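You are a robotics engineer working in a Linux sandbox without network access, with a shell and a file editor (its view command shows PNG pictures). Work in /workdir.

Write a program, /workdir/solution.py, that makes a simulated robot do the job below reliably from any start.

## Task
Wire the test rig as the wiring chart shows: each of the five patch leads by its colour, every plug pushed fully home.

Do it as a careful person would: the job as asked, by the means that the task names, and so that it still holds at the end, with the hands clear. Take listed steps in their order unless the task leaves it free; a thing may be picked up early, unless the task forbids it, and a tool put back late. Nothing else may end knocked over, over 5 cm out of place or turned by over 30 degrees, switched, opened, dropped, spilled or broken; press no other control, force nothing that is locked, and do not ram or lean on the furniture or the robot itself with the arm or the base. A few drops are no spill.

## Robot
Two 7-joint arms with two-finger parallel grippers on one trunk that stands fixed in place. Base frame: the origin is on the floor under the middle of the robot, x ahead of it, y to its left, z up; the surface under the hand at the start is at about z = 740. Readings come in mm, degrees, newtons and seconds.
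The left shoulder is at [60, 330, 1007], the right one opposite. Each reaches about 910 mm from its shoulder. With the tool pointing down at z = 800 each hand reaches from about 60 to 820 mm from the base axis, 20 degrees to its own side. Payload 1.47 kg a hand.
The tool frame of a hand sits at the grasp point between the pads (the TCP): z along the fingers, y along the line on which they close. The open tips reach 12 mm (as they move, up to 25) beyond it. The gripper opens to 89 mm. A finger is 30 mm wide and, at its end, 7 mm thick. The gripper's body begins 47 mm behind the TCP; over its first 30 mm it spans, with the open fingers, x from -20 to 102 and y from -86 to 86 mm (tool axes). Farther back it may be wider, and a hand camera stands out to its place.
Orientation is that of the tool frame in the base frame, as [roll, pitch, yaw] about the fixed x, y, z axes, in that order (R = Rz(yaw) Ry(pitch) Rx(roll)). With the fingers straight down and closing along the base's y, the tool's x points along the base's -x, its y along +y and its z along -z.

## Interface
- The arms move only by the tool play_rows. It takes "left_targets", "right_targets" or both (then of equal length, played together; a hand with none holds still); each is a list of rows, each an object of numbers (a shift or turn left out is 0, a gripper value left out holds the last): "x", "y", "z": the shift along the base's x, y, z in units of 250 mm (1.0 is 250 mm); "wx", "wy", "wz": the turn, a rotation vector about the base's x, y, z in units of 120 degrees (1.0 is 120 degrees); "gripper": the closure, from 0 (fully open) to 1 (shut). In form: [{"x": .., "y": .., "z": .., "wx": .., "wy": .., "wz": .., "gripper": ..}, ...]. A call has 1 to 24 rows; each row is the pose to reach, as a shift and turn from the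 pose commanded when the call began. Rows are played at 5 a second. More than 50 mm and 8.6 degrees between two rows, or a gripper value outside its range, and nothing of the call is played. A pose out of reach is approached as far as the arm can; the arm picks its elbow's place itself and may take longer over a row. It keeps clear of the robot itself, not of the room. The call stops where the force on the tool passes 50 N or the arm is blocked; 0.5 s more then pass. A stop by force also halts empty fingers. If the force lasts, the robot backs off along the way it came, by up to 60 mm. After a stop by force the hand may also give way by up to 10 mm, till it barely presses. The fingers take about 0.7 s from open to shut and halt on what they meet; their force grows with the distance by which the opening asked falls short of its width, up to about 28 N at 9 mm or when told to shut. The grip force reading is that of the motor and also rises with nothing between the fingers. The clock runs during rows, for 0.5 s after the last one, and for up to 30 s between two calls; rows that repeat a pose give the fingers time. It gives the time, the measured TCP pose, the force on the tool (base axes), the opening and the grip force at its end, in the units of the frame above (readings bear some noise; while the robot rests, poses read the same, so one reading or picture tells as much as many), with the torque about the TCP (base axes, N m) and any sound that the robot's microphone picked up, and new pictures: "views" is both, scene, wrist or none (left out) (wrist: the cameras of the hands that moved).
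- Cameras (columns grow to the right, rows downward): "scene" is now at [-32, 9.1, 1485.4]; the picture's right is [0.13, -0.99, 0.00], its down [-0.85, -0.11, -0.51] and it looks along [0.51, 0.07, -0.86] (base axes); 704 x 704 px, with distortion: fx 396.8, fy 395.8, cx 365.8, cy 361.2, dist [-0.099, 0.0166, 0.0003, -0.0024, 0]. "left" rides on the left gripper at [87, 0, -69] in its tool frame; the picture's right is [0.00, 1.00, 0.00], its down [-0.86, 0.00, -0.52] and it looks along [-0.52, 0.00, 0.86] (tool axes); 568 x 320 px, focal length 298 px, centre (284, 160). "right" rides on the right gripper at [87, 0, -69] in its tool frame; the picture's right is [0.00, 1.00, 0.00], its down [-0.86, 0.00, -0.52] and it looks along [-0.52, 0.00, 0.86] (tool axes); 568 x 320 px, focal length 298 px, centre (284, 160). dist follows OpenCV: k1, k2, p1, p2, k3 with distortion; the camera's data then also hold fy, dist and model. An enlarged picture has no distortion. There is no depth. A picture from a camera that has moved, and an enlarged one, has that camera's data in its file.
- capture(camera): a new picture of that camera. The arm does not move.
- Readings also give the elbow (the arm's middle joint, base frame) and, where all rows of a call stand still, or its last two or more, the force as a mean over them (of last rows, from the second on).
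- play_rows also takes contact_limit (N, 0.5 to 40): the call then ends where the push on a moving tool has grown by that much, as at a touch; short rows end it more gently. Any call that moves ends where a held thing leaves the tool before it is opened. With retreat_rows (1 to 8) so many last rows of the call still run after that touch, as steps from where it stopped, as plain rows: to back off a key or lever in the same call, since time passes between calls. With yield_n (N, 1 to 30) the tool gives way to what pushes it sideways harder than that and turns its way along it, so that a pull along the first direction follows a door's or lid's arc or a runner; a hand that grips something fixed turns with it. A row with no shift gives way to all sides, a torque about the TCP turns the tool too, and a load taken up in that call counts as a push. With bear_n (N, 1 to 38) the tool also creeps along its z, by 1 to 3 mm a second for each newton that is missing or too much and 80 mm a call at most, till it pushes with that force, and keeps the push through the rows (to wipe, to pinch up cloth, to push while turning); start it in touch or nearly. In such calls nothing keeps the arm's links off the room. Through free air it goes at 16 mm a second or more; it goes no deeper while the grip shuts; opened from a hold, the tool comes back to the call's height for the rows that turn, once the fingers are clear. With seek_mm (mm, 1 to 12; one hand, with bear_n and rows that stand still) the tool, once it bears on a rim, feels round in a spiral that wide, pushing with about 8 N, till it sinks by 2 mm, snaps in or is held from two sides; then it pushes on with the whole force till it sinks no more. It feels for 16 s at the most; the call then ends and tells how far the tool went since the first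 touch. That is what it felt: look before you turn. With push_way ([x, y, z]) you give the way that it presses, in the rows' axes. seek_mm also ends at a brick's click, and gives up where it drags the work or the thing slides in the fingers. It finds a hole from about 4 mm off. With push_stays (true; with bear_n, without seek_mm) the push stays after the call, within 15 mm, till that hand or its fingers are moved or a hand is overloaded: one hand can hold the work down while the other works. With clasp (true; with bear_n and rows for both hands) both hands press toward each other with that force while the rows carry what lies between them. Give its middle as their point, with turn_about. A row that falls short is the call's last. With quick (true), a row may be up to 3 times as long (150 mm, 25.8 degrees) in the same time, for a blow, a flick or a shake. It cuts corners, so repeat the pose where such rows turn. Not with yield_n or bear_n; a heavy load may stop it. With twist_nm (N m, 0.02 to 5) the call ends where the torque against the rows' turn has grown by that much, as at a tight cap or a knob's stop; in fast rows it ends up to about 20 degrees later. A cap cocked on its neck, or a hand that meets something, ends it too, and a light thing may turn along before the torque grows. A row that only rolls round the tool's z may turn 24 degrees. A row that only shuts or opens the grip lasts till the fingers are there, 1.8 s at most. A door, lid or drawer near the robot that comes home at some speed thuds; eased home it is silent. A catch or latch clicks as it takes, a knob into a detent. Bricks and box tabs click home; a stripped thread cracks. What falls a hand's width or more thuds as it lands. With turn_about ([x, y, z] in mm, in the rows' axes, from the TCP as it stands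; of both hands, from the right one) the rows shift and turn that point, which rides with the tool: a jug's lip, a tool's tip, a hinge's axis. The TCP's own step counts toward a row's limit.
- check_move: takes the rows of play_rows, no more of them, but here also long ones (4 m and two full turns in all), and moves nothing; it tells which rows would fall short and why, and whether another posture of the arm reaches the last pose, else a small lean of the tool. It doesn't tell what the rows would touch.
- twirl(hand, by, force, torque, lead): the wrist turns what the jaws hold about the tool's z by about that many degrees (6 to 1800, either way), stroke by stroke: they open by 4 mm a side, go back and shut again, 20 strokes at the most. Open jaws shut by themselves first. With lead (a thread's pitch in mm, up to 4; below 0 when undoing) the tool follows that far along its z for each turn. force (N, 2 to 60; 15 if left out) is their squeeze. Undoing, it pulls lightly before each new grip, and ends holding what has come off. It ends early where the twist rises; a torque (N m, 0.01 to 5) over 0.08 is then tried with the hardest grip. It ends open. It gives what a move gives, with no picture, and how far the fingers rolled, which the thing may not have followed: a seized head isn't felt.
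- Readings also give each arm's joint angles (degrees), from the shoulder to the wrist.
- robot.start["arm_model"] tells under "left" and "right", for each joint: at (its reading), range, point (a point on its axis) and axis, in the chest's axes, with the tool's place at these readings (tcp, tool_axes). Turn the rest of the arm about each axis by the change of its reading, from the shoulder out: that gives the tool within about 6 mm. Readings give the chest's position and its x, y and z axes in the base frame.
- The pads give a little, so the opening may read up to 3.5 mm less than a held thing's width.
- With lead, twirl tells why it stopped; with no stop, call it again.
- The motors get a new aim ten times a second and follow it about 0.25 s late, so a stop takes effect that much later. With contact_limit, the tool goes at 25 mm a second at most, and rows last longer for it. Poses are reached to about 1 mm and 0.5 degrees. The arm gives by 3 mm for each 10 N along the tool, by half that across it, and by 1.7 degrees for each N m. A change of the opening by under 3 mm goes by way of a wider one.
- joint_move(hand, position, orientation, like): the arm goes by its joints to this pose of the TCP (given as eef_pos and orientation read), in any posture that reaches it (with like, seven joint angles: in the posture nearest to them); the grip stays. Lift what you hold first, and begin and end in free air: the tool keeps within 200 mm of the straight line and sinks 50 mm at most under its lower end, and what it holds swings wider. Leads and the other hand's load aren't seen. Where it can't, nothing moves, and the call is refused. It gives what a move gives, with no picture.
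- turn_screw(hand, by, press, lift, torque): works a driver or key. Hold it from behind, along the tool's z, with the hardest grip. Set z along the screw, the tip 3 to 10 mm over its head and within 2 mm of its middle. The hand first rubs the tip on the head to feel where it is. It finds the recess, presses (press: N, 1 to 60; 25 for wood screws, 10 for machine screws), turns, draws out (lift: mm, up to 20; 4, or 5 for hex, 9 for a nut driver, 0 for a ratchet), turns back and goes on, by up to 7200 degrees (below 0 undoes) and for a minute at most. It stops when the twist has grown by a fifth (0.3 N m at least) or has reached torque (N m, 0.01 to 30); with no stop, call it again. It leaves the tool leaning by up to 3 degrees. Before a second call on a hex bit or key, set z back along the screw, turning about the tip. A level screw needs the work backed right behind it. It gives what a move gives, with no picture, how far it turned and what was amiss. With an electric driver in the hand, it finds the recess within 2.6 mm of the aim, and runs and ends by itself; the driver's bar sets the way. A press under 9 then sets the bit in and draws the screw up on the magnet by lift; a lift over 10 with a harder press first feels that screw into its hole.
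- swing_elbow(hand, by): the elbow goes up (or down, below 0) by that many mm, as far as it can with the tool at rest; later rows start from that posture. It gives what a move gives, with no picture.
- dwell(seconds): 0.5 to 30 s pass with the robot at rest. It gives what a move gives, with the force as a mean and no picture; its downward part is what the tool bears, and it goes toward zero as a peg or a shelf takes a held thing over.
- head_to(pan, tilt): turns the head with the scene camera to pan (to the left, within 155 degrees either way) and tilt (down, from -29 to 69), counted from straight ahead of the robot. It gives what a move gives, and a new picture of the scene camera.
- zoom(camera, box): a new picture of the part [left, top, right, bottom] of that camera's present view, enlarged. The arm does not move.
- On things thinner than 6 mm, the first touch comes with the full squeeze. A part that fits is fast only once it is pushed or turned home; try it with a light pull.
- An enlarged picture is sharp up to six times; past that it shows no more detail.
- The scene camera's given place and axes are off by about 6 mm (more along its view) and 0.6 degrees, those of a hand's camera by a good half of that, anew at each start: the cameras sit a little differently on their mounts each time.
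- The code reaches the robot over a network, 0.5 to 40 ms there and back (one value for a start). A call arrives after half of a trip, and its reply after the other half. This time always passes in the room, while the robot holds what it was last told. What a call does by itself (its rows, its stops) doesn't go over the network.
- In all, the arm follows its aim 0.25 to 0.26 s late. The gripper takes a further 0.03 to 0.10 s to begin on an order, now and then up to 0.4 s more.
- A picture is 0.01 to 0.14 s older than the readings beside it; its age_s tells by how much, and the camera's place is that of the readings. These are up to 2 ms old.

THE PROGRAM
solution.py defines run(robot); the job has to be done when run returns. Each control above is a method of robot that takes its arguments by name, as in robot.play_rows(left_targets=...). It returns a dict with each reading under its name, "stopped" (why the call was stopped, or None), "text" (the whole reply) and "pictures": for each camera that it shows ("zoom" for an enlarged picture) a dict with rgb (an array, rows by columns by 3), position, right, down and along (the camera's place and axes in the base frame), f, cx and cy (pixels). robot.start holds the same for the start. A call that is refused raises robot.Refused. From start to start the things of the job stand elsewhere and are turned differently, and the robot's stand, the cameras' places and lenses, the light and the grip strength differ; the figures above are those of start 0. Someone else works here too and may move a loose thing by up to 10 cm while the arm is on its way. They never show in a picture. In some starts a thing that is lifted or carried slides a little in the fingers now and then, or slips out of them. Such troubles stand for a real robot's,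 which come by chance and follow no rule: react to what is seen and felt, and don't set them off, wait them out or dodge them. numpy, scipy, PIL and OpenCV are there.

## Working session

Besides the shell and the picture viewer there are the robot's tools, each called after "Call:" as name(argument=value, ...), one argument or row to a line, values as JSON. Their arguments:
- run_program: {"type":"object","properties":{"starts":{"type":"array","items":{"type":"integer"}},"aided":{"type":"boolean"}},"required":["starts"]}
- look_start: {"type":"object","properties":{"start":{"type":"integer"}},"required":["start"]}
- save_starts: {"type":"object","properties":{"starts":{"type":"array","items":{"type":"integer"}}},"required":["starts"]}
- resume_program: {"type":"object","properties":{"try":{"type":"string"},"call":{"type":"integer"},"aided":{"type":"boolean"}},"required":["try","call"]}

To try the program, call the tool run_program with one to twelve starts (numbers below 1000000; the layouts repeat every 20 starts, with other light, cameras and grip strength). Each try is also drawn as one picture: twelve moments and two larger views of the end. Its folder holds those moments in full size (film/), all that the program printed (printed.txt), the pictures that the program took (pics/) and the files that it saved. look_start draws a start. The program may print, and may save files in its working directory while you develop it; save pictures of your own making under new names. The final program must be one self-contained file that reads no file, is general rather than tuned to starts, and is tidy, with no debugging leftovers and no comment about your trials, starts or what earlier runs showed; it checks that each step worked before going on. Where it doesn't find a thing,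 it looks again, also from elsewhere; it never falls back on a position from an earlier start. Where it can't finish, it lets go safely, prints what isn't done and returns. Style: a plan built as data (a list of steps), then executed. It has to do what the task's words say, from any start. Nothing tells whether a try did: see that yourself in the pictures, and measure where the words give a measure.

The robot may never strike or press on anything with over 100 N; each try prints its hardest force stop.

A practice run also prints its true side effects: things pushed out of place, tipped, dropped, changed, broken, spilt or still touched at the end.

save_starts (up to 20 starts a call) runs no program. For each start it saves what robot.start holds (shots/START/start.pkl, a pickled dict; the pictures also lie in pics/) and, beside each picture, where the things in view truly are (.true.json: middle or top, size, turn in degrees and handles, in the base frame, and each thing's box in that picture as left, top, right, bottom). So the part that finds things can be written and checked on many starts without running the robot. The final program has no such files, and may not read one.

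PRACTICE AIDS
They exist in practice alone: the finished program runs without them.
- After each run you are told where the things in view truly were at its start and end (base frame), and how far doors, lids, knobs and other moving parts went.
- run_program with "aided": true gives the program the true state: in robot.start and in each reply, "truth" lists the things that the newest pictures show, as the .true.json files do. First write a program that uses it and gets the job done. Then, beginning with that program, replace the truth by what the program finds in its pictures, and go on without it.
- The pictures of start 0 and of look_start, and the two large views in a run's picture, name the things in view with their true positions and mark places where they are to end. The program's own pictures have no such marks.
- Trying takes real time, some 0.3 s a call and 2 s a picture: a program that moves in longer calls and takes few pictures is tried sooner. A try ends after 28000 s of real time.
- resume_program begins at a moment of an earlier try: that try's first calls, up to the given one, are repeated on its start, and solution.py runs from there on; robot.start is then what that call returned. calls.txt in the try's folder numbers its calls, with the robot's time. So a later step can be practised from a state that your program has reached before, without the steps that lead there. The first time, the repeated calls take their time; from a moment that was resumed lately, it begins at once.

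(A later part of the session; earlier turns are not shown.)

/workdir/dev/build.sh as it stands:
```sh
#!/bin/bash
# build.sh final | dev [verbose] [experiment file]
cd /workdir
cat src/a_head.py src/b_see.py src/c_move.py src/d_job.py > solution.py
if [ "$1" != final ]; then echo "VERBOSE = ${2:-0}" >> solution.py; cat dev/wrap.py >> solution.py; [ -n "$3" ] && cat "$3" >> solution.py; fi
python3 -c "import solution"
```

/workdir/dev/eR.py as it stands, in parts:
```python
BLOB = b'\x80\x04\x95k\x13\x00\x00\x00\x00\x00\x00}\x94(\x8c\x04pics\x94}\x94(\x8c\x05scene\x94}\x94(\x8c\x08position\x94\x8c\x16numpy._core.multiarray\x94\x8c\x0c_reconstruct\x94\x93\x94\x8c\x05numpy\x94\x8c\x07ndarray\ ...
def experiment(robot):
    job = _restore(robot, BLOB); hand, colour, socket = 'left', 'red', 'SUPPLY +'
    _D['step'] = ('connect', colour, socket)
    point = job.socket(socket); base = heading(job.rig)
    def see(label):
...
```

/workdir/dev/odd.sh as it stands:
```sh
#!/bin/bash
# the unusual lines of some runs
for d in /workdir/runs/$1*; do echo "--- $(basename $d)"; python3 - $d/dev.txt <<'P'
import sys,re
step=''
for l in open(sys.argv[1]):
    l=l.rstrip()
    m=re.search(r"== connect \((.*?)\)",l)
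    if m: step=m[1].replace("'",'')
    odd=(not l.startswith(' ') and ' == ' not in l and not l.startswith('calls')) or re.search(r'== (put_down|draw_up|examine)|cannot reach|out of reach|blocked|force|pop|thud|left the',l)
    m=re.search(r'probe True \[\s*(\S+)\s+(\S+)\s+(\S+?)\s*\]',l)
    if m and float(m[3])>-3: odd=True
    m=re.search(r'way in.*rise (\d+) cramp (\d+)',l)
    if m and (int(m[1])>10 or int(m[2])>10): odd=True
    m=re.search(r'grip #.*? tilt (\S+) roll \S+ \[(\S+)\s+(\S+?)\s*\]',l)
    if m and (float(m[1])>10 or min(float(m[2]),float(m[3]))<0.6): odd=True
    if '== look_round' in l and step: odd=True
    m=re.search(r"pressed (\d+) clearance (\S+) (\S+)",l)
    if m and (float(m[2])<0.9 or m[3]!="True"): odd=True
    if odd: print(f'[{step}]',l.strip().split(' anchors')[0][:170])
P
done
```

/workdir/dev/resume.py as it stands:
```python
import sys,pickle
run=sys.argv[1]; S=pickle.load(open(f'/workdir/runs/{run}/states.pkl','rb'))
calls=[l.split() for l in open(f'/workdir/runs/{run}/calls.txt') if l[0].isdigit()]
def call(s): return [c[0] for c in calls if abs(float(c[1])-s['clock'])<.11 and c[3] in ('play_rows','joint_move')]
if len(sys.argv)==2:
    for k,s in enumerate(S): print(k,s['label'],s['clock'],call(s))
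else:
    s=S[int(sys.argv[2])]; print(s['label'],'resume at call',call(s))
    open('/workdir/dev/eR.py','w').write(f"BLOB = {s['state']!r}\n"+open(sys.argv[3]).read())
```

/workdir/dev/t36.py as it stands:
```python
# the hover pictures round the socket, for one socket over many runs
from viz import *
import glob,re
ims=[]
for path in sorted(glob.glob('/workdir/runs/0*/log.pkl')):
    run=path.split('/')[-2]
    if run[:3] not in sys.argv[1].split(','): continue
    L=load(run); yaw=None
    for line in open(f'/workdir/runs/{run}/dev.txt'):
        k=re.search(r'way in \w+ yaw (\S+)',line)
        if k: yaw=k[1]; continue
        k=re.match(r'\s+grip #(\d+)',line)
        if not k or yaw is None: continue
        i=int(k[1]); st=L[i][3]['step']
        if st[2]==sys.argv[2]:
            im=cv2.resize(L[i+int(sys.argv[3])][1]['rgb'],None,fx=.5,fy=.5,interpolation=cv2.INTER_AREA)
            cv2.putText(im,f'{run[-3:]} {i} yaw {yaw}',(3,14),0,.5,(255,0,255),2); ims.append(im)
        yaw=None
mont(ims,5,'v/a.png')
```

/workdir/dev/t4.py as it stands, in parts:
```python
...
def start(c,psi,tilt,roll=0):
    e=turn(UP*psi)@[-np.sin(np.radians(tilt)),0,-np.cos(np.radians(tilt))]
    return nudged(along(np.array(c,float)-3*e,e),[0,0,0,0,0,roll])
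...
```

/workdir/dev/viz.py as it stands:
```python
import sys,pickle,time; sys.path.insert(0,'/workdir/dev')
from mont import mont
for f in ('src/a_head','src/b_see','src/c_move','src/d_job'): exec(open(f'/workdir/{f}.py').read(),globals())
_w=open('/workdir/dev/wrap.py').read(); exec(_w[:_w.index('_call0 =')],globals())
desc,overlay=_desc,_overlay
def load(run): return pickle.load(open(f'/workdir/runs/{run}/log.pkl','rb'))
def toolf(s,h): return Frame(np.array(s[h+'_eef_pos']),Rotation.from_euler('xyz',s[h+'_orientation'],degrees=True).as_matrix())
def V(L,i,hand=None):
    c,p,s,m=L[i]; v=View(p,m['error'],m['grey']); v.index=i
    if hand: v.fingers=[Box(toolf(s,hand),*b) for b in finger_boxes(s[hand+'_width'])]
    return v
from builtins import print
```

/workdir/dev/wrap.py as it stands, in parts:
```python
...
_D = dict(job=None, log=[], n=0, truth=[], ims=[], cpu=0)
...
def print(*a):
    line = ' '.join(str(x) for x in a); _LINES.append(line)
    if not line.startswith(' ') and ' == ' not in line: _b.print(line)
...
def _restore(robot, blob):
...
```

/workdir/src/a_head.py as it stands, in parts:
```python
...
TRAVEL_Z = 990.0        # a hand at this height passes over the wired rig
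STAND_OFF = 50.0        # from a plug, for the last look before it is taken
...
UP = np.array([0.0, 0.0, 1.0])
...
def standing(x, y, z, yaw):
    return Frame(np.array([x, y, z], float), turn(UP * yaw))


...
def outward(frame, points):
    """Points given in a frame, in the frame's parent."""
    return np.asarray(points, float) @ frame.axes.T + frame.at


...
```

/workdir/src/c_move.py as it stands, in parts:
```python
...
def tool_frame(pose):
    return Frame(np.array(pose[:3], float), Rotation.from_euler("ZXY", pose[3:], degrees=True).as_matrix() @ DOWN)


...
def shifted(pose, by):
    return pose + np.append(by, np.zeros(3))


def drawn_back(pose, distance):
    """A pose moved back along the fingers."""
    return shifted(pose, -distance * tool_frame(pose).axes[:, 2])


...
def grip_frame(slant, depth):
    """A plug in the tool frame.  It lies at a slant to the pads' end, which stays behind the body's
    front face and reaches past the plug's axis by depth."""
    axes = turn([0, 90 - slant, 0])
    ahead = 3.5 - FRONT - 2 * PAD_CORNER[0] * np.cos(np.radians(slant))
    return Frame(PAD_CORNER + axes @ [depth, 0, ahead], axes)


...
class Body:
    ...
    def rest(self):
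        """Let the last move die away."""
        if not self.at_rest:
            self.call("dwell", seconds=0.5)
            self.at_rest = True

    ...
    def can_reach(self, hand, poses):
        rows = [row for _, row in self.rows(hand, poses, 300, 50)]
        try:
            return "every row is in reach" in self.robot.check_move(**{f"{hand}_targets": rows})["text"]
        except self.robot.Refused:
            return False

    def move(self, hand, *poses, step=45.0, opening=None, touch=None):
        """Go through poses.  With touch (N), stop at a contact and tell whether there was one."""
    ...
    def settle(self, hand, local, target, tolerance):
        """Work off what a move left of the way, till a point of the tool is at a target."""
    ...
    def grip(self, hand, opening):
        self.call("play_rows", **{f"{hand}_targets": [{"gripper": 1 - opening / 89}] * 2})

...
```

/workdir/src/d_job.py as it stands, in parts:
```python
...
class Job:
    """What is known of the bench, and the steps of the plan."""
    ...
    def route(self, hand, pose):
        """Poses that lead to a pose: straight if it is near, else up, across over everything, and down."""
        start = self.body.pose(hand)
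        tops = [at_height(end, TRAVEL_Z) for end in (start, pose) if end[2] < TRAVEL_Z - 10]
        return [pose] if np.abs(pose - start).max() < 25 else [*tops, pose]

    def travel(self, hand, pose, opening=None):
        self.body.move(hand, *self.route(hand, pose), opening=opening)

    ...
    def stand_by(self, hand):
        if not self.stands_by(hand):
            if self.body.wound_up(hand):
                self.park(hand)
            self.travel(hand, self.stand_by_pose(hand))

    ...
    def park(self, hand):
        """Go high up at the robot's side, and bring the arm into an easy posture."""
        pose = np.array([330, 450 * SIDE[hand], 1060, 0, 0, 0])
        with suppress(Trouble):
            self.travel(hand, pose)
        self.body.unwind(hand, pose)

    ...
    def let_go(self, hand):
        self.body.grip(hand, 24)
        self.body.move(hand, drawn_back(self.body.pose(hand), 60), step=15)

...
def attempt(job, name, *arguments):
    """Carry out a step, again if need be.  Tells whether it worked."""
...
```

Call:
run_program(
  starts=[156,167,140,121,153],
  aided=true,
)

```text
start 156: the program ran to its end; ended at 571 s after 415 calls; force stops 0; side effects: none; picture: runs/030_start156/film.png
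truly, at the start (base frame, mm): red patch lead middle [423.0, 419.0, 748.0]; red banana plug middle [318.0, 432.0, 751.0], turned -86.0 degrees; red banana plug middle [320.0, 393.0, 751.0], turned -87.0 degrees; black patch lead middle [428.0, 343.0, 748.0]; black banana plug middle [322.0, 357.0, 751.0], turned -86.0 degrees; black banana plug middle [325.0, 317.0, 751.0], turned -87.0 degrees; green patch lead middle [433.0, 267.0, 748.0]; green banana plug middle [327.0, 281.0, 751.0], turned -86.0 degrees; green banana plug middle [329.0, 241.0, 751.0], turned -87.0 degrees; yellow patch lead middle [377.0, -291.0, 748.0]; yellow banana plug middle [273.0, -264.0, 751.0], turned -93.0 degrees; yellow banana plug middle [271.0, -304.0, 751.0], turned -94.0 degrees; blue patch lead middle [372.0, -367.0, 748.0]; blue banana plug middle [269.0, -340.0, 751.0], turned -93.0 degrees; blue banana plug middle [266.0, -380.0, 751.0], turned -94.0 degrees; first lead tray middle [396.0, 341.0, 744.0], turned -86.0 degrees
truly, at the end (base frame, mm): red patch lead middle [456.0, 102.0, 901.0]; red banana plug middle [437.0, 39.0, 807.0], turned 89.0 degrees; red banana plug middle [408.0, 164.0, 827.0], turned -92.0 degrees; black patch lead middle [447.0, 85.0, 876.0]; black banana plug middle [402.0, 41.0, 807.0], turned 89.0 degrees; black banana plug middle [406.0, 117.0, 827.0], turned -92.0 degrees; green patch lead middle [433.0, 267.0, 748.0]; green banana plug middle [327.0, 281.0, 751.0], turned -86.0 degrees; green banana plug middle [329.0, 241.0, 751.0], turned -87.0 degrees; yellow patch lead middle [458.0, -127.0, 878.0]; yellow banana plug middle [434.0, -53.0, 807.0], turned 180.0 degrees; yellow banana plug middle [398.0, -171.0, 807.0], turned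 -92.0 degrees; blue patch lead middle [422.0, -91.0, 875.0]; blue banana plug middle [382.0, -51.0, 807.0], turned -92.0 degrees; blue banana plug middle [362.0, -118.0, 807.0], turned -92.0 degrees; second lead tray middle [340.0, -365.0, 744.0], turned -94.0 degrees
calls 367 pictures 87 cpu 82

start 167: the program ran to its end; ended at 584 s after 429 calls; force stops 0; side effects: none; picture: runs/030_start167/film.png
truly, at the start (base frame, mm): red patch lead middle [420.0, 381.0, 748.0]; red banana plug middle [314.0, 384.0, 751.0], turned -81.0 degrees; red banana plug middle [320.0, 345.0, 751.0], turned -81.0 degrees; black patch lead middle [432.0, 305.0, 748.0]; black banana plug middle [325.0, 309.0, 751.0], turned -81.0 degrees; black banana plug middle [331.0, 270.0, 751.0], turned -81.0 degrees; green patch lead middle [443.0, 230.0, 748.0]; green banana plug middle [337.0, 234.0, 751.0], turned -81.0 degrees; green banana plug middle [343.0, 194.0, 751.0], turned -81.0 degrees; yellow patch lead middle [428.0, -381.0, 748.0]; yellow banana plug middle [337.0, -324.0, 751.0], turned -111.0 degrees; yellow banana plug middle [323.0, -362.0, 751.0], turned -111.0 degrees; blue patch lead middle [401.0, -452.0, 748.0]; blue banana plug middle [310.0, -395.0, 751.0], turned -111.0 degrees; blue banana plug middle [296.0, -433.0, 751.0], turned -111.0 degrees; test rig middle [418.0, -66.0, 783.0], turned -90.0 degrees
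truly, at the end (base frame, mm): red patch lead middle [455.0, 44.0, 903.0]; red banana plug middle [440.0, -18.0, 807.0], turned 90.0 degrees; red banana plug middle [406.0, 106.0, 827.0], turned -89.0 degrees; black patch lead middle [444.0, 11.0, 896.0]; black banana plug middle [405.0, -18.0, 807.0], turned 90.0 degrees; black banana plug middle [406.0, 59.0, 827.0], turned -90.0 degrees; green patch lead middle [443.0, 230.0, 748.0]; green banana plug middle [337.0, 234.0, 751.0], turned -81.0 degrees; green banana plug middle [343.0, 194.0, 751.0], turned -81.0 degrees; yellow patch lead middle [464.0, -181.0, 883.0]; yellow banana plug middle [440.0, -110.0, 807.0], turned -92.0 degrees; yellow banana plug middle [407.0, -230.0, 807.0], turned -105.0 degrees; blue patch lead middle [428.0, -157.0, 868.0]; blue banana plug middle [387.0, -109.0, 807.0], turned -90.0 degrees; blue banana plug middle [369.0, -177.0, 807.0], turned -121.0 degrees; second lead tray middle [371.0, -440.0, 744.0], turned -111.0 degrees
calls 380 pictures 90 cpu 81

start 140: the program ran to its end; ended at 584 s after 414 calls; force stops 0; side effects: none; picture: runs/030_start140/film.png
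truly, at the start (base frame, mm): red patch lead middle [458.0, 471.0, 748.0]; red banana plug middle [352.0, 485.0, 751.0], turned -87.0 degrees; red banana plug middle [354.0, 445.0, 751.0], turned -87.0 degrees; black patch lead middle [462.0, 394.0, 748.0]; black banana plug middle [356.0, 409.0, 751.0], turned -87.0 degrees; black banana plug middle [358.0, 369.0, 751.0], turned -87.0 degrees; green patch lead middle [466.0, 319.0, 748.0]; green banana plug middle [360.0, 333.0, 751.0], turned -87.0 degrees; green banana plug middle [362.0, 293.0, 751.0], turned -87.0 degrees; yellow patch lead middle [424.0, -240.0, 748.0]; yellow banana plug middle [321.0, -213.0, 751.0], turned -94.0 degrees; yellow banana plug middle [319.0, -253.0, 751.0], turned -94.0 degrees; blue patch lead middle [420.0, -316.0, 748.0]; blue banana plug middle [316.0, -289.0, 751.0], turned -94.0 degrees; blue banana plug middle [314.0, -329.0, 751.0], turned -94.0 degrees; test rig middle [470.0, 40.0, 783.0], turned -90.0 degrees
truly, at the end (base frame, mm): red patch lead middle [508.0, 150.0, 902.0]; red banana plug middle [492.0, 88.0, 807.0], turned 90.0 degrees; red banana plug middle [458.0, 212.0, 827.0], turned -88.0 degrees; black patch lead middle [500.0, 132.0, 868.0]; black banana plug middle [457.0, 88.0, 807.0], turned 92.0 degrees; black banana plug middle [458.0, 164.0, 827.0], turned -75.0 degrees; green patch lead middle [466.0, 319.0, 748.0]; green banana plug middle [360.0, 333.0, 751.0], turned -87.0 degrees; green banana plug middle [362.0, 293.0, 751.0], turned -87.0 degrees; yellow patch lead middle [518.0, -73.0, 885.0]; yellow banana plug middle [492.0, -4.0, 807.0], turned -84.0 degrees; yellow banana plug middle [460.0, -124.0, 807.0], turned -90.0 degrees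; blue patch lead middle [478.0, -42.0, 881.0]; blue banana plug middle [440.0, -4.0, 807.0], turned -91.0 degrees; blue banana plug middle [422.0, -72.0, 807.0], turned -90.0 degrees; first lead tray middle [430.0, 393.0, 744.0], turned -87.0 degrees
calls 366 pictures 87 cpu 72

start 121: the program ran to its end; ended at 558 s after 404 calls; force stops 0; side effects: none; picture: runs/030_start121/film.png
truly, at the start (base frame, mm): red patch lead middle [407.0, 428.0, 748.0]; red banana plug middle [301.0, 442.0, 751.0], turned -86.0 degrees; red banana plug middle [303.0, 402.0, 751.0], turned -87.0 degrees; black patch lead middle [411.0, 352.0, 748.0]; black banana plug middle [305.0, 366.0, 751.0], turned -86.0 degrees; black banana plug middle [308.0, 326.0, 751.0], turned -87.0 degrees; green patch lead middle [416.0, 276.0, 748.0]; green banana plug middle [310.0, 290.0, 751.0], turned -86.0 degrees; green banana plug middle [312.0, 250.0, 751.0], turned -87.0 degrees; yellow patch lead middle [434.0, -299.0, 748.0]; yellow banana plug middle [334.0, -264.0, 751.0], turned -98.0 degrees; yellow banana plug middle [328.0, -303.0, 751.0], turned -99.0 degrees; blue patch lead middle [423.0, -374.0, 748.0]; blue banana plug middle [322.0, -339.0, 751.0], turned -98.0 degrees; blue banana plug middle [317.0, -378.0, 751.0], turned -99.0 degrees; test rig middle [420.0, -10.0, 783.0], turned -90.0 degrees
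truly, at the end (base frame, mm): red patch lead middle [458.0, 99.0, 902.0]; red banana plug middle [442.0, 38.0, 807.0], turned 91.0 degrees; red banana plug middle [408.0, 162.0, 827.0], turned -92.0 degrees; black patch lead middle [451.0, 80.0, 877.0]; black banana plug middle [407.0, 38.0, 807.0], turned 96.0 degrees; black banana plug middle [408.0, 114.0, 827.0], turned -90.0 degrees; green patch lead middle [416.0, 276.0, 748.0]; green banana plug middle [310.0, 290.0, 751.0], turned -86.0 degrees; green banana plug middle [312.0, 250.0, 751.0], turned -87.0 degrees; yellow patch lead middle [469.0, -128.0, 878.0]; yellow banana plug middle [442.0, -54.0, 807.0], turned -179.0 degrees; yellow banana plug middle [410.0, -174.0, 807.0], turned -90.0 degrees; blue patch lead middle [430.0, -97.0, 875.0]; blue banana plug middle [390.0, -54.0, 807.0], turned -90.0 degrees; blue banana plug middle [372.0, -122.0, 807.0], turned -105.0 degrees; white banana plug middle [311.0, -414.0, 751.0], turned -98.0 degrees
calls 356 pictures 87 cpu 84

start 153: the program ran to its end; ended at 593 s after 434 calls; force stops 0; side effects: none; picture: runs/030_start153/film.png
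truly, at the start (base frame, mm): red patch lead middle [466.0, 482.0, 748.0]; red banana plug middle [359.0, 488.0, 751.0], turned -82.0 degrees; red banana plug middle [364.0, 448.0, 751.0], turned -82.0 degrees; black patch lead middle [476.0, 407.0, 748.0]; black banana plug middle [369.0, 412.0, 751.0], turned -82.0 degrees; black banana plug middle [375.0, 373.0, 751.0], turned -82.0 degrees; green patch lead middle [487.0, 332.0, 748.0]; green banana plug middle [380.0, 337.0, 751.0], turned -82.0 degrees; green banana plug middle [385.0, 298.0, 751.0], turned -82.0 degrees; yellow patch lead middle [485.0, -238.0, 748.0]; yellow banana plug middle [380.0, -216.0, 751.0], turned -91.0 degrees; yellow banana plug middle [380.0, -256.0, 751.0], turned -91.0 degrees; blue patch lead middle [484.0, -314.0, 748.0]; blue banana plug middle [379.0, -292.0, 751.0], turned -91.0 degrees; blue banana plug middle [379.0, -332.0, 751.0], turned -91.0 degrees; test rig middle [459.0, 40.0, 783.0], turned -91.0 degrees
truly, at the end (base frame, mm): red patch lead middle [506.0, 156.0, 891.0]; red banana plug middle [482.0, 87.0, 807.0], turned 180.0 degrees; red banana plug middle [450.0, 212.0, 827.0], turned -95.0 degrees; black patch lead middle [490.0, 128.0, 870.0]; black banana plug middle [447.0, 88.0, 807.0], turned 90.0 degrees; black banana plug middle [449.0, 164.0, 827.0], turned -90.0 degrees; green patch lead middle [487.0, 332.0, 748.0]; green banana plug middle [380.0, 337.0, 751.0], turned -82.0 degrees; green banana plug middle [385.0, 298.0, 751.0], turned -82.0 degrees; yellow patch lead middle [506.0, -78.0, 881.0]; yellow banana plug middle [481.0, -4.0, 807.0], turned 178.0 degrees; yellow banana plug middle [447.0, -124.0, 807.0], turned -91.0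 degrees; blue patch lead middle [468.0, -43.0, 878.0]; blue banana plug middle [429.0, -4.0, 807.0], turned -91.0 degrees; blue banana plug middle [410.0, -72.0, 807.0], turned -91.0 degrees; white banana plug middle [378.0, -368.0, 751.0], turned -91.0 degrees
connect black BRIDGE DC -: the left hand strays from its way
calls 383 pictures 93 cpu 81
```

```bash
cd /workdir; grep -H "cable across" runs/030*/dev.txt; grep -h "drawn\|pushed" runs/030*/dev.txt | cut -c1-120;  grep -h -B3 "strays" runs/030*/dev.txt | cut -c1-220; dev/odd.sh 030 | grep -v "put_down\|examine\|draw_up\|look_round" | head -40
```

```text
runs/030_start167/dev.txt:  cable across #18 True
  drawn [([442.0, 38.0, 807.0], 90.0, 0), ([408.0, 163.0, 829.0], -93.0, 2)]
  pushed [([442.0, 38.0, 807.0], 90.0, 0), ([408.0, 162.0, 827.0], -91.0, 0)]
  drawn [([442.0, -54.0, 809.0], -179.0, 1), ([410.0, -174.0, 807.0], -90.0, 0)]
  pushed [([442.0, -54.0, 807.0], -179.0, 1), ([410.0, -174.0, 807.0], -90.0, 0)]
  drawn [([492.0, 88.0, 807.0], 90.0, 0), ([458.0, 212.0, 835.0], -88.0, 1)]
  pushed [([492.0, 88.0, 807.0], 90.0, 0), ([458.0, 212.0, 827.0], -88.0, 1)]
  drawn [([492.0, -4.0, 809.0], -84.0, 1), ([460.0, -124.0, 807.0], -90.0, 0)]
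  pushed [([492.0, -4.0, 807.0], -84.0, 1), ([460.0, -124.0, 807.0], -90.0, 0)]
  drawn [([482.0, 87.0, 807.0], 180.0, 0), ([450.0, 212.0, 831.0], -95.0, 1)]
  pushed [([482.0, 87.0, 807.0], 180.0, 0), ([450.0, 212.0, 827.0], -94.0, 1)]
  drawn [([481.0, -5.0, 810.0], 179.0, 1), ([447.0, -124.0, 807.0], -91.0, 0)]
  pushed [([481.0, -4.0, 807.0], 178.0, 1), ([447.0, -124.0, 807.0], -91.0, 0)]
  drawn [([437.0, 39.0, 807.0], 88.0, 0), ([407.0, 164.0, 830.0], -92.0, 0)]
  pushed [([437.0, 39.0, 807.0], 88.0, 0), ([408.0, 164.0, 827.0], -92.0, 0)]
  drawn [([434.0, -53.0, 809.0], -179.0, 1), ([398.0, -171.0, 807.0], -92.0, 0)]
  pushed [([434.0, -53.0, 807.0], 180.0, 0), ([398.0, -171.0, 807.0], -92.0, 0)]
  drawn [([440.0, -18.0, 807.0], 90.0, 0), ([406.0, 107.0, 834.0], -91.0, 1)]
  pushed [([440.0, -18.0, 807.0], 90.0, 0), ([406.0, 106.0, 827.0], -89.0, 1)]
  drawn [([440.0, -110.0, 813.0], -91.0, 1), ([407.0, -230.0, 807.0], -105.0, 0)]
  pushed [([440.0, -110.0, 807.0], -92.0, 0), ([407.0, -230.0, 807.0], -105.0, 0)]
  refit #51 c[276.0, 96.4, 749.5] psi 19 tilt 80.6 roll 2 [0.95] true [([276.0, 97.0, 749.0], 109.0, 78)]
  closed left pose [292.0, 102.0, 772.0, 19.0, -0.0, 43.0] nominal [-4.5  0.  25.9] held [ 5.1  0.  22.5] w 29.6 true [([276.0, 97.0, 749.0], 109.0, 78)]
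  after BRIDGE DC - [446.6  87.5 795.6] [([276.0, 97.0, 749.0], 109.0, 78), ([449.0, 164.0, 827.0], -91.0, 1)]
connect black BRIDGE DC -: the left hand strays from its way
--- 030_start121
[blue, BRIDGE OUT B] pressed 20 clearance 3.5 False sunk 2.3 F [-7.3, 3.8, 21.2] T [0.11, -0.18, 0.06]
[blue, BRIDGE OUT B] pressed 20 clearance 3.4 False sunk 0.1 F [-5.0, 1.7, 19.7] T [0.05, -0.19, 0.03]
[blue, BRIDGE OUT B] pressed 20 clearance 5.4 False sunk 2.4 F [-7.2, -9.7, 19.7] T [-0.24, -0.06, -0.17]
[blue, BRIDGE OUT B] pressed 20 clearance 5.4 False sunk 0.0 F [-6.3, -8.0, 20.7] T [-0.22, -0.12, -0.17]
--- 030_start140
[black, BRIDGE DC -] pressed 20 clearance -0.9 False sunk 2.7 F [-6.2, 5.5, 18.9] T [0.08, 0.11, 0.05]
[black, BRIDGE DC -] pressed 20 clearance -0.9 True sunk 6.1 F [-5.2, 4.9, 18.6] T [0.17, -0.07, 0.07]
[black, BRIDGE DC -] pressed 22 clearance 0.8 True sunk 0.5 F [-4.2, 6.0, 22.5] T [0.25, -0.47, 0.14]
[blue, BRIDGE OUT B] pressed 20 clearance -0.0 True sunk 8.6 F [-4.9, -5.1, 20.3] T [-0.21, -0.08, -0.06]
[blue, BRIDGE OUT B] pressed 20 clearance 1.5 False sunk 7.9 F [-8.8, 5.3, 19.5] T [0.17, -0.1, 0.09]
[blue, BRIDGE OUT B] pressed 20 clearance 1.4 False sunk 0.1 F [-6.4, 2.9, 18.7] T [0.03, -0.19, 0.05]
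[blue, BRIDGE OUT B] pressed 20 clearance 4.2 False sunk 2.8 F [-6.7, -5.1, 19.5] T [-0.16, 0.02, -0.07]
[blue, BRIDGE OUT B] pressed 20 clearance 4.2 False sunk 0.0 F [-6.5, -6.4, 21.4] T [-0.15, -0.05, -0.1]
--- 030_start153
[black, BRIDGE DC -] connect black BRIDGE DC -: the left hand strays from its way
[blue, BRIDGE OUT B] pressed 20 clearance 1.3 False sunk 4.3 F [-9.2, 5.0, 21.4] T [0.13, -0.21, 0.05]
[blue, BRIDGE OUT B] pressed 20 clearance 1.1 False sunk 0.2 F [-6.0, 2.1, 21.1] T [0.1, -0.24, 0.05]
[blue, BRIDGE OUT B] pressed 20 clearance 3.4 False sunk 3.5 F [-5.3, -6.5, 20.5] T [-0.23, 0.12, -0.08]
[blue, BRIDGE OUT B] pressed 20 clearance 3.3 False sunk 0.1 F [-4.3, -4.1, 18.6] T [-0.18, 0.06, -0.13]
--- 030_start156
[black, BRIDGE DC -] pressed 20 clearance -0.2 True sunk 9.3 F [-5.2, 6.6, 18.9] T [0.19, -0.21, 0.12]
[blue, BRIDGE OUT B] pressed 20 clearance 2.9 False sunk 3.9 F [-7.7, 7.7, 19.9] T [0.21, -0.12, 0.14]
[blue, BRIDGE OUT B] pressed 20 clearance 2.9 False sunk 0.0 F [-5.3, 5.1, 17.3] T [0.16, -0.2, 0.12]
[blue, BRIDGE OUT B] pressed 20 clearance 5.3 False sunk 2.2 F [-6.9, -8.8, 20.2] T [-0.28, -0.17, -0.14]
[blue, BRIDGE OUT B] pressed 20 clearance 5.2 False sunk 0.1 F [-4.4, -7.3, 21.2] T [-0.24, -0.27, -0.08]
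--- 030_start167
[red, SUPPLY +] probe True [ 0.7 -0.4 -0.7]
[blue, BRIDGE OUT B] pressed 20 clearance 0.8 False sunk 7.2 F [-6.2, 6.3, 18.6] T [0.21, -0.07, 0.08]
[blue, BRIDGE OUT B] pressed 20 clearance 5.8 False sunk 0.2 F [-6.1, 7.8, 19.2] T [0.25, -0.07, 0.12]
[blue, BRIDGE OUT B] pressed 20 clearance 3.5 False sunk 5.6 F [-5.6, -6.3, 19.1] T [-0.32, 0.15, -0.08]
[blue, BRIDGE OUT B] pressed 20 clearance 3.4 False sunk 0.1 F [-4.3, -5.2, 21.1] T [-0.33, 0.04, -0.1]
```

```bash
cd /workdir; python3 dev/t37.py 029,030 | grep "SUPPLY +\|LOAD 10"; python3 dev/t36.py 029,030 "SUPPLY +" 0
```

```text
True LOAD 10 OHM 029_121 19 0 0.0 None [[-132.0, -111.0]] 60
True LOAD 10 OHM 029_140 20 0 0.0 -55.0 [[-127.0, -139.0]] 60
True LOAD 10 OHM 029_153 19 0 0.0 None [[-122.0, -105.0]] 60
True LOAD 10 OHM 029_156 19 0 0.0 None [[-136.0, -33.0]] 60
True LOAD 10 OHM 030_121 19 0 0.0 None [[-125.0, -119.0]] 60
True LOAD 10 OHM 030_140 19 0 0.0 -54.0 [[-133.0, -114.0]] 60
True LOAD 10 OHM 030_153 19 0 0.0 None [[-124.0, -117.0]] 60
True LOAD 10 OHM 030_156 19 0 0.0 None [[-130.0, -105.0]] 60
True LOAD 10 OHM 029_107 19 15 0.0 -59.0 [[-122.0, -116.0]] 60
True LOAD 10 OHM 029_167 19 15 0.0 -60.0 [[-124.0, -116.0]] 60
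True LOAD 10 OHM 030_167 20 15 0.0 None [[-115.0, -98.0]] 60
True SUPPLY + 029_107 30 0 0.0 -53.0 [[-175.0, 204.0]] 60
True SUPPLY + 029_121 38 0 0.0 27.0 [[-74.0, 212.0]] 60
True SUPPLY + 029_140 31 0 0.0 -22.0 [[-136.0, 147.0]] 60
True SUPPLY + 029_153 30 0 0.0 -47.0 [[-138.0, 164.0]] 60
True SUPPLY + 029_156 32 0 0.0 25.0 [[-118.0, 212.0]] 60
True SUPPLY + 029_167 32 0 0.0 23.0 [[-101.0, 188.0]] 60
True SUPPLY + 030_121 30 0 0.0 -50.0 [[-142.0, 157.0]] 60
True SUPPLY + 030_140 30 0 0.0 -55.0 [[-138.0, 158.0]] 60
True SUPPLY + 030_153 30 0 0.0 -30.0 [[-130.0, 158.0]] 60
True SUPPLY + 030_156 30 0 0.0 -38.0 [[-138.0, 164.0]] 60
True SUPPLY + 030_167 31 0 0.0 -53.0 [[-140.0, 156.0]] 60
```

View /workdir/v/a.png

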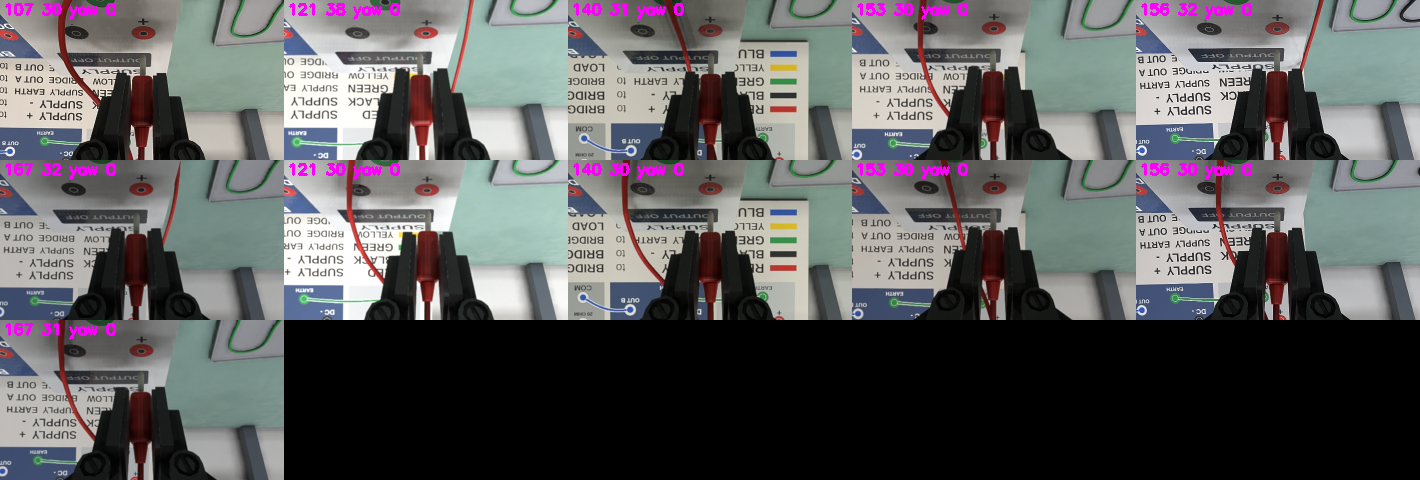

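```bash
cd /workdir; cat > dev/e9.py <<'E'
def experiment(robot):
    job = _restore(robot, BLOB)
    job.overview = []
    attempt(job, 'connect', 'black', 'BRIDGE DC -')
E
python3 dev/resume.py 030_start153 | sed -n '9,16p'
```

```text
8 ('connect', 'black', 'SUPPLY -') 217.7 ['164']
9 ('closed', 'left', 'black') 238.3 ['180']
10 ('closed', 'left', 'black') 284.9 ['211']
11 ('connect', 'black', 'BRIDGE DC -') 302.6 ['219']
12 ('closed', 'left', 'black') 324.6 ['237']
13 ('connect', 'black', 'BRIDGE DC -') 332.3 ['241']
14 ('closed', 'left', 'black') 358.1 ['262']
15 ('connect', 'blue', 'LOAD COM') 377.1 ['274']
```

```bash
cd /workdir; python3 dev/resume.py 030_start153 11 dev/e9.py; dev/build.sh dev 1 dev/eR.py
```

```text
('connect', 'black', 'BRIDGE DC -') resume at call ['219']
```

Call:
resume_program(
  try="030_start153",
  call=219,
  aided=true,
)

```text
start 153: the program ran to its end; ended at 353 s after 32 calls; force stops 1, the hardest at 50 N; side effects: none; picture: runs/031_start153/film.png
truly, at the start (base frame, mm): red patch lead middle [466.0, 482.0, 748.0]; red banana plug middle [359.0, 488.0, 751.0], turned -82.0 degrees; red banana plug middle [364.0, 448.0, 751.0], turned -82.0 degrees; black patch lead middle [476.0, 407.0, 748.0]; black banana plug middle [369.0, 412.0, 751.0], turned -82.0 degrees; black banana plug middle [375.0, 373.0, 751.0], turned -82.0 degrees; green patch lead middle [487.0, 332.0, 748.0]; green banana plug middle [380.0, 337.0, 751.0], turned -82.0 degrees; green banana plug middle [385.0, 298.0, 751.0], turned -82.0 degrees; yellow patch lead middle [485.0, -238.0, 748.0]; yellow banana plug middle [380.0, -216.0, 751.0], turned -91.0 degrees; yellow banana plug middle [380.0, -256.0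, 751.0], turned -91.0 degrees; blue patch lead middle [484.0, -314.0, 748.0]; blue banana plug middle [379.0, -292.0, 751.0], turned -91.0 degrees; blue banana plug middle [379.0, -332.0, 751.0], turned -91.0 degrees; test rig middle [459.0, 40.0, 783.0], turned -91.0 degrees
truly, at the end (base frame, mm): red patch lead middle [512.0, 197.0, 849.0]; red banana plug middle [491.0, 78.0, 804.0], turned -105.0 degrees; red banana plug middle [450.0, 212.0, 827.0], turned -91.0 degrees; black patch lead middle [438.0, 190.0, 848.0]; black banana plug middle [378.0, 323.0, 769.0], turned -105.0 degrees; black banana plug middle [447.0, 88.0, 807.0], turned -90.0 degrees; green patch lead middle [487.0, 332.0, 748.0]; green banana plug middle [380.0, 337.0, 751.0], turned -82.0 degrees; green banana plug middle [385.0, 298.0, 751.0], turned -82.0 degrees; yellow patch lead middle [448.0, -68.0, 825.0]; yellow banana plug middle [331.0, 4.0, 754.0], turned -146.0 degrees; yellow banana plug middle [447.0, -124.0, 807.0], turned -91.0 degrees; blue patch lead middle [484.0, -314.0, 748.0]; blue banana plug middle [379.0, -292.0, 751.0], turned -91.0 degrees; blue banana plug middle [379.0, -332.0, 751.0], turned -91.0 degrees; test rig middle [459.0, 40.0, 783.0], turned -91.0 degrees
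calls 28 pictures 8 cpu 12
```

```bash
cd /workdir; cut -c1-300 runs/031_start153/dev.txt | head -50
```

```text
305.6 call 0 == connect ('black', 'BRIDGE DC -') cpu 2
305.6 call 0 == look_round () cpu 2
    307.9 l n9 [403.8, 409.4, 910.7, -0.5, -50.3, -0.5] F [0.3, 0.6, 0.5] w 24.1 0.0 q [65, -91, -82, 129, -37, 84, -166] el 1010 
  rig now [459.   39.4 740.6] -0.72
    314.6 l n10 [317.3, 452.6, 989.6, 0.4, 0.0, 9.8] F [0.0, 0.5, -0.7] w 88.8 0.1 q [58, -66, -53, 135, -43, 105, -155] el 1154 
    316.8 l n3 [317.2, 319.4, 991.1, -0.1, 0.1, 10.4] F [0.2, 0.2, -1.1] w 88.8 0.1 q [69, -58, -47, 140, -31, 96, -139] el 1194 
  stereo #3 black [372.0, 370.0, 752.0] true [([369.0, 412.0, 751.0], -82.0, 90), ([375.0, 373.0, 751.0], -82.0, 90)]
     found c[375.2, 372.5, 752.6] psi 8 tilt 92.2 roll -2 [0.88, 0.82] clutter 0.016
     found c[369.6, 412.0, 752.1] psi 8 tilt 91.0 roll 2 [0.86, 0.71] clutter 0.025
    325.4 l n13 [440.5, 381.1, 794.8, 7.4, -0.0, 62.4] F [0.8, 1.5, 1.3] w 21.5 0.1 q [136, -70, -123, 78, -31, 120, -150] el 1084 
  refit #5 c[375.3, 372.9, 752.5] psi 8 tilt 92.0 roll -3 [0.89] true [([375.0, 373.0, 751.0], -82.0, 90)]
    328.1 l n4 [396.0, 376.2, 778.5, 7.8, -0.0, 61.8] F [0.9, 0.0, 1.3] w 21.5 0.1 q [128, -67, -121, 93, -32, 113, -147] el 1095 
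    329.4 l n4 [395.5, 376.8, 770.1, 7.7, -0.0, 61.8] F [0.6, 0.0, 0.3] w 21.5 0.0 q [128, -68, -122, 93, -33, 112, -147] el 1089 
    330.6 l n2 [395.5, 376.8, 770.1, 7.8, -0.0, 61.8] F [0.18, 0.02, -0.21] w 13.1 22.7 q [128, -68, -122, 93, -33, 112, -147] el 1089 
  closed left pose [397.0, 376.0, 772.0, 8.0, -0.0, 62.0] nominal [-8.2  0.  25.3] held [-7.3 -0.  23.9] w 13.1 true [([375.0, 374.0, 751.0], -83.0, 90)]
  way in left yaw 0 gate rise 10 cramp 0
    337.0 l n24 [361.9, 126.0, 872.3, -0.7, 0.2, -26.0] F [-0.3, 1.1, -0.4] w 13.1 22.4 q [85, -30, -47, 159, -67, 41, -90] el 1281 
    339.4 l n6 [429.6, 88.4, 860.5, -0.7, -0.1, -30.0] F [-0.1, -1.3, -0.4] w 13.1 23.5 q [89, -7, -54, 148, -66, 24, -89] el 1303 
  grip #6 c[448.7, 88.0, 840.7] psi -169 tilt 1.8 roll 12 [0.86 0.9 ] true [([449.0, 88.0, 840.0], -90.0, 1)] held [-7.9 -0.1 24. ] slant 61.8 anchors [[0.3, 0.1, -0.0], [0.3, 1.1, 0.0]]
    342.5 l n2 [428.2, 88.3, 848.3, -0.5, -0.2, -28.1] F [-0.6, 0.6, -0.3] w 13.1 23.0 q [89, -4, -56, 148, -61, 21, -92] el 1298 
   settled 0 [-0.2  0.6  0.3]
    344.9 l n9 [428.2, 87.7, 836.2, -0.4, -0.2, -28.4] F [1.8, 0.9, 3.6] w 12.9 22.9 q [89, 0, -56, 148, -62, 17, -89] el 1299 
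   probe False [ 0.1 -0.  -7.7]
    347.0 l n8 [428.2, 87.8, 827.7, -0.3, -0.2, -28.7] F [-3.97, 5.48, 16.85] w 13.1 22.8 q [89, 2, -56, 148, -64, 14, -87] el 1299 heard: snap
   pressed 20 clearance 2.9 True sunk 8.5 F [-4.8, 7.4, 20.4] T [0.19, -0.2, 0.14]
    349.1 l n8 [428.3, 87.9, 827.6, -0.4, -0.3, -28.8] F [-5.06, 5.28, 19.97] w 13.1 22.7 q [89, 2, -56, 148, -64, 14, -87] el 1301 
   pressed 20 clearance 2.8 True sunk 0.1 F [-4.6, 5.2, 19.9] T [0.13, -0.22, 0.09]
    350.7 l n2 [428.1, 88.0, 827.6, -0.5, -0.3, -28.8] F [0.14, 0.06, 0.16] w 24.0 0.2 q [88, 2, -56, 148, -65, 14, -86] el 1301 
    353.0 l n5 [398.7, 88.7, 873.7, -0.5, -0.4, -28.3] F [-1.0, 0.0, -0.6] w 24.0 0.0 q [88, -17, -50, 151, -64, 32, -89] el 1299 
  after BRIDGE DC - [446.6  87.5 795.6] [([378.0, 323.0, 769.0], -105.0, 74), ([447.0, 88.0, 807.0], -90.0, 0)]
calls 28 pictures 8 cpu 12
```

```bash
cd /workdir; cat > dev/e9.py <<'E'
def experiment(robot):
    job = _D['job'] = Job(robot); job.rig = standing(459, 39.5, 740.5, -0.7); hand = 'left'
    job.park('right')
    for pose in ([292, 102, 772, 19, 0, 43], [296, 113, 772, 10, 0, 41], [301, 61, 773, 11, 0, 41]):
        pose = np.array(pose, float); print(' ---', pose)
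        job.park(hand); job.stand_by(hand)
        try:
            for y in (80, -50): job.travel(hand, np.array([pose[0] - 16 - 55, pose[1] - 5 + y, TRAVEL_Z, 0, 0, 10]), 89)
            print(' reach', job.body.can_reach(hand, [*job.route(hand, drawn_back(pose, STAND_OFF)), pose]))
            job.travel(hand, drawn_back(pose, STAND_OFF), 30); job.body.rest()
            print(' reach', job.body.can_reach(hand, [*job.route(hand, drawn_back(pose, STAND_OFF)), pose]))
            near = shifted(pose, 8 * UP); grip = grip_frame(52, 6)
            job.body.move(hand, drawn_back(near, 25), near, step=15)
            job.body.settle(hand, grip.at, outward(tool_frame(near), grip.at), 1.0)
        except Trouble as t: print(' trouble', t)
        job.let_go(hand)
E
dev/build.sh dev 1 dev/e9.py
```

```text
(no output)
```

Call:
run_program(
  starts=[153],
  aided=true,
)

```text
start 153: the program ran to its end; ended at 62 s after 40 calls; force stops 0; side effects: none; picture: runs/032_start153/film.png
truly, at the start (base frame, mm): red patch lead middle [466.0, 482.0, 748.0]; red banana plug middle [359.0, 488.0, 751.0], turned -82.0 degrees; red banana plug middle [364.0, 448.0, 751.0], turned -82.0 degrees; black patch lead middle [476.0, 407.0, 748.0]; black banana plug middle [369.0, 412.0, 751.0], turned -82.0 degrees; black banana plug middle [375.0, 373.0, 751.0], turned -82.0 degrees; green patch lead middle [487.0, 332.0, 748.0]; green banana plug middle [380.0, 337.0, 751.0], turned -82.0 degrees; green banana plug middle [385.0, 298.0, 751.0], turned -82.0 degrees; yellow patch lead middle [485.0, -238.0, 748.0]; yellow banana plug middle [380.0, -216.0, 751.0], turned -91.0 degrees; yellow banana plug middle [380.0, -256.0, 751.0], turned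 -91.0 degrees; blue patch lead middle [484.0, -314.0, 748.0]; blue banana plug middle [379.0, -292.0, 751.0], turned -91.0 degrees; blue banana plug middle [379.0, -332.0, 751.0], turned -91.0 degrees; test rig middle [459.0, 40.0, 783.0], turned -91.0 degrees
truly, at the end (base frame, mm): red patch lead middle [466.0, 482.0, 748.0]; red banana plug middle [359.0, 488.0, 751.0], turned -82.0 degrees; red banana plug middle [364.0, 448.0, 751.0], turned -82.0 degrees; black patch lead middle [476.0, 407.0, 748.0]; black banana plug middle [369.0, 412.0, 751.0], turned -82.0 degrees; black banana plug middle [375.0, 373.0, 751.0], turned -82.0 degrees; green patch lead middle [487.0, 332.0, 748.0]; green banana plug middle [380.0, 337.0, 751.0], turned -82.0 degrees; green banana plug middle [385.0, 298.0, 751.0], turned -82.0 degrees; yellow patch lead middle [485.0, -238.0, 748.0]; yellow banana plug middle [380.0, -216.0, 751.0], turned -91.0 degrees; yellow banana plug middle [380.0, -256.0, 751.0], turned -91.0 degrees; blue patch lead middle [484.0, -314.0, 748.0]; blue banana plug middle [379.0, -292.0, 751.0], turned -91.0 degrees; blue banana plug middle [379.0, -332.0, 751.0], turned -91.0 degrees; test rig middle [459.0, 40.0, 783.0], turned -91.0 degrees
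calls 34 pictures 0 cpu 2
```

```bash
cd /workdir; cut -c1-300 runs/032_start153/dev.txt | head -60; python3 -c "
import pickle; s=pickle.load(open('shots/0/start.pkl','rb')); print([j['range'] for j in s['arm_model']['left']['joints']] if 'joints' in s['arm_model']['left'] else s['arm_model']['left'])"
```

```text
0.0 call 0 == park ('right',) cpu 2
    3.4 r n10 [329.8, -450.7, 1059.3, -0.0, 0.0, -0.0] F [0.5, -0.4, 0.1] w 88.6 0.0 q [32, -50, -36, 132, -27, 91, -174] el 1230 
    5.0 r n0 [330.5, -450.1, 1060.4, -0.1, 0.0, 0.0] F [0.3, -0.5, 0.1] w 88.6 0.0 q [42, -55, -40, 131, -32, 96, -167] el 1210 
 --- [292. 102. 772.  19.   0.  43.]
5.0 call 2 == park ('left',) cpu 2
    6.2 l n3 [330.6, 449.4, 1059.2, -0.1, -0.1, -0.2] F [-0.4, -0.9, -0.3] w 88.8 0.1 q [45, -57, -41, 131, -34, 97, -165] el 1200 
    6.9 l n0 [330.7, 450.2, 1059.6, 0.0, 0.0, -0.0] F [-0.2, -0.1, -0.1] w 88.8 0.0 q [45, -57, -41, 131, -34, 97, -165] el 1202 
    9.2 l n9 [405.5, 411.1, 910.7, 0.3, -50.0, 0.3] F [0.1, -0.1, -0.2] w 88.8 0.1 q [65, -89, -83, 129, -36, 83, -167] el 1016 
    12.5 l n10 [219.5, 174.4, 992.0, -0.3, 0.0, 9.9] F [-0.3, -0.5, -0.1] w 88.8 0.0 q [77, -53, -28, 148, -14, 86, -119] el 1224 
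    13.8 l n3 [221.2, 47.3, 989.1, 0.2, 0.1, 9.9] F [-0.9, -0.6, 0.1] w 88.8 0.0 q [88, -28, -28, 136, -4, 74, -116] el 1284 
 reach True
    16.8 l n12 [322.5, 114.3, 807.2, 19.0, -0.3, 43.3] F [0.2, -0.3, 0.5] w 29.9 0.1 q [75, 30, -56, 126, 46, 86, -172] el 1250 
 reach True
    19.2 l n4 [303.4, 104.3, 787.9, 19.8, -0.3, 40.1] F [9.6, 6.2, 20.9] w 29.9 0.1 q [80, 27, -56, 132, 48, 77, -170] el 1255 
 trouble the left hand strays from its way
    20.3 l n2 [303.1, 104.2, 787.5, 19.8, -0.3, 39.8] F [9.22, 6.5, 19.36] w 23.7 0.1 q [80, 27, -56, 132, 48, 77, -170] el 1255 
    22.6 l n5 [327.5, 114.8, 826.6, 18.8, 0.3, 43.0] F [0.3, -1.2, 0.3] w 23.7 0.1 q [76, 27, -58, 125, 43, 87, -169] el 1255 
 --- [296. 113. 772.  10.   0.  41.]
22.6 call 12 == park ('left',) cpu 2
    25.5 l n12 [329.7, 450.7, 1059.7, 0.0, -0.6, 0.1] F [-0.3, 0.1, -0.2] w 23.7 0.0 q [54, -64, -43, 130, -38, 103, -159] el 1172 
    26.2 l n0 [330.1, 450.2, 1060.2, 0.1, -0.2, 0.0] F [-0.1, 0.1, 0.2] w 23.7 0.1 q [53, -63, -43, 130, -38, 102, -159] el 1174 
    28.7 l n9 [402.1, 408.4, 909.4, -0.3, -49.8, -0.2] F [-0.1, -0.5, 0.9] w 23.7 0.0 q [65, -92, -82, 129, -38, 84, -166] el 1007 
    32.0 l n10 [227.8, 190.2, 989.7, 0.3, 0.1, 10.0] F [-1.3, -0.3, -0.1] w 88.3 0.0 q [76, -55, -31, 149, -16, 88, -119] el 1210 
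    33.2 l n3 [223.9, 57.2, 991.0, -0.2, 0.3, 10.0] F [-0.1, 0.1, 0.9] w 88.3 0.1 q [91, -31, -31, 137, -7, 75, -114] el 1283 
 reach True
    36.1 l n11 [328.2, 122.4, 810.0, 10.1, -0.3, 40.9] F [0.8, 0.4, -0.6] w 30.3 0.1 q [76, 29, -56, 124, 40, 85, -175] el 1247 
 reach True
    38.5 l n4 [303.8, 111.9, 786.0, 10.6, -0.1, 38.9] F [7.0, 4.6, 13.9] w 30.3 0.1 q [79, 28, -54, 130, 42, 78, -174] el 1250 
 trouble the left hand strays from its way
    39.6 l n2 [303.5, 111.4, 785.5, 10.5, -0.2, 38.7] F [5.96, 3.35, 13.47] w 24.1 0.0 q [80, 27, -54, 130, 43, 77, -174] el 1253 
    41.7 l n4 [332.3, 116.2, 825.7, 10.2, -0.1, 41.2] F [0.4, -0.2, 0.7] w 24.1 0.0 q [75, 28, -55, 122, 38, 86, -173] el 1254 
 --- [301.  61. 773.  11.   0.  41.]
41.7 call 22 == park ('left',) cpu 2
    44.6 l n12 [332.6, 450.7, 1060.0, 0.2, 0.0, 0.2] F [0.7, -0.5, -0.3] w 24.1 0.1 q [52, -62, -43, 130, -38, 102, -160] el 1175 
    45.4 l n0 [329.8, 450.2, 1060.1, 0.2, 0.2, 0.1] F [-0.6, 0.6, -0.6] w 24.1 0.1 q [52, -62, -42, 130, -38, 102, -160] el 1177 
    47.9 l n9 [402.8, 410.1, 909.1, -0.4, -50.3, -0.2] F [-0.2, -0.4, 0.3] w 24.1 0.1 q [65, -91, -82, 129, -37, 84, -166] el 1007 
    51.1 l n10 [232.0, 135.6, 991.0, 0.0, -0.1, 9.8] F [-0.8, 0.2, -0.1] w 88.9 0.0 q [84, -46, -32, 144, -14, 82, -116] el 1242 
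    52.3 l n3 [229.2, 6.1, 990.5, 0.0, 0.5, 9.9] F [0.3, -0.1, 0.0] w 88.9 0.0 q [96, -20, -34, 129, -3, 72, -115] el 1298 
 reach True
    55.6 l n10 [333.2, 64.8, 810.5, 11.1, -0.2, 41.0] F [0.2, -0.3, 0.7] w 29.4 0.1 q [78, 34, -54, 118, 46, 88, -171] el 1232 
 reach True
    58.1 l n4 [301.1, 64.0, 781.3, 11.1, 0.2, 41.1] F [0.3, 0.3, 0.0] w 29.4 0.1 q [80, 33, -51, 124, 48, 82, -172] el 1233 
    58.9 l n1 [301.4, 62.0, 780.0, 11.1, 0.2, 41.0] F [0.2, 0.5, 0.3] w 29.4 0.1 q [81, 34, -52, 123, 49, 82, -172] el 1230 
    59.6 l n1 [300.5, 60.9, 781.3, 11.0, 0.2, 41.0] F [-0.1, 0.9, 0.5] w 29.4 0.0 q [81, 34, -52, 123, 49, 82, -172] el 1233 
    60.7 l n2 [300.5, 61.0, 781.3, 11.0, 0.2, 41.0] F [0.02, 0.2, -0.2] w 23.8 0.1 q [81, 34, -52, 123, 49, 82, -172] el 1233 
    62.0 l n4 [339.2, 69.0, 827.3, 11.1, 0.2, 41.0] F [-0.3, -0.2, 1.1] w 23.8 0.1 q [78, 33, -55, 116, 44, 90, -170] el 1234 
calls 34 pictures 0 cpu 2
{'at': [53.87, -28.81, -39.75, 122.24, -18.18, 81.14, -159.34], 'range': [[-175.0, 175.0], [-116.0, 118.0], [-175.0, 175.0], [-3.0, 181.0], [-175.0, 175.0], [-95.0, 178.0], [-175.0, 175.0]], 'point': [[60.0, 330.0, 0.0], [60.0, 330.0, 0.0], [-23.2, 444.0, 256.7], [24.7, 435.3, 276.2], [360.5, 334.4, 296.2], [360.5, 334.4, 296.2], [431.6, 307.5, 199.2]], 'axis': [[0.0, 0.0, -1.0], [0.8077, 0.5896, 0.0], [0.2841, -0.3892, -0.8762], [0.2906, 0.9059, -0.3082], [-0.9244, 0.3489, 0.1541], [0.3532, 0.9356, 0.0], [0.0, 0.0, 1.0]], 'slides': [False, False, False, False, False, False, False], 'tcp': [431.6, 307.5, 49.4], 'tool_axes': [[-1.0, 0.0004, 0.0], [0.0004, 1.0, 0.0], [0.0, 0.0, -1.0]]}
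```

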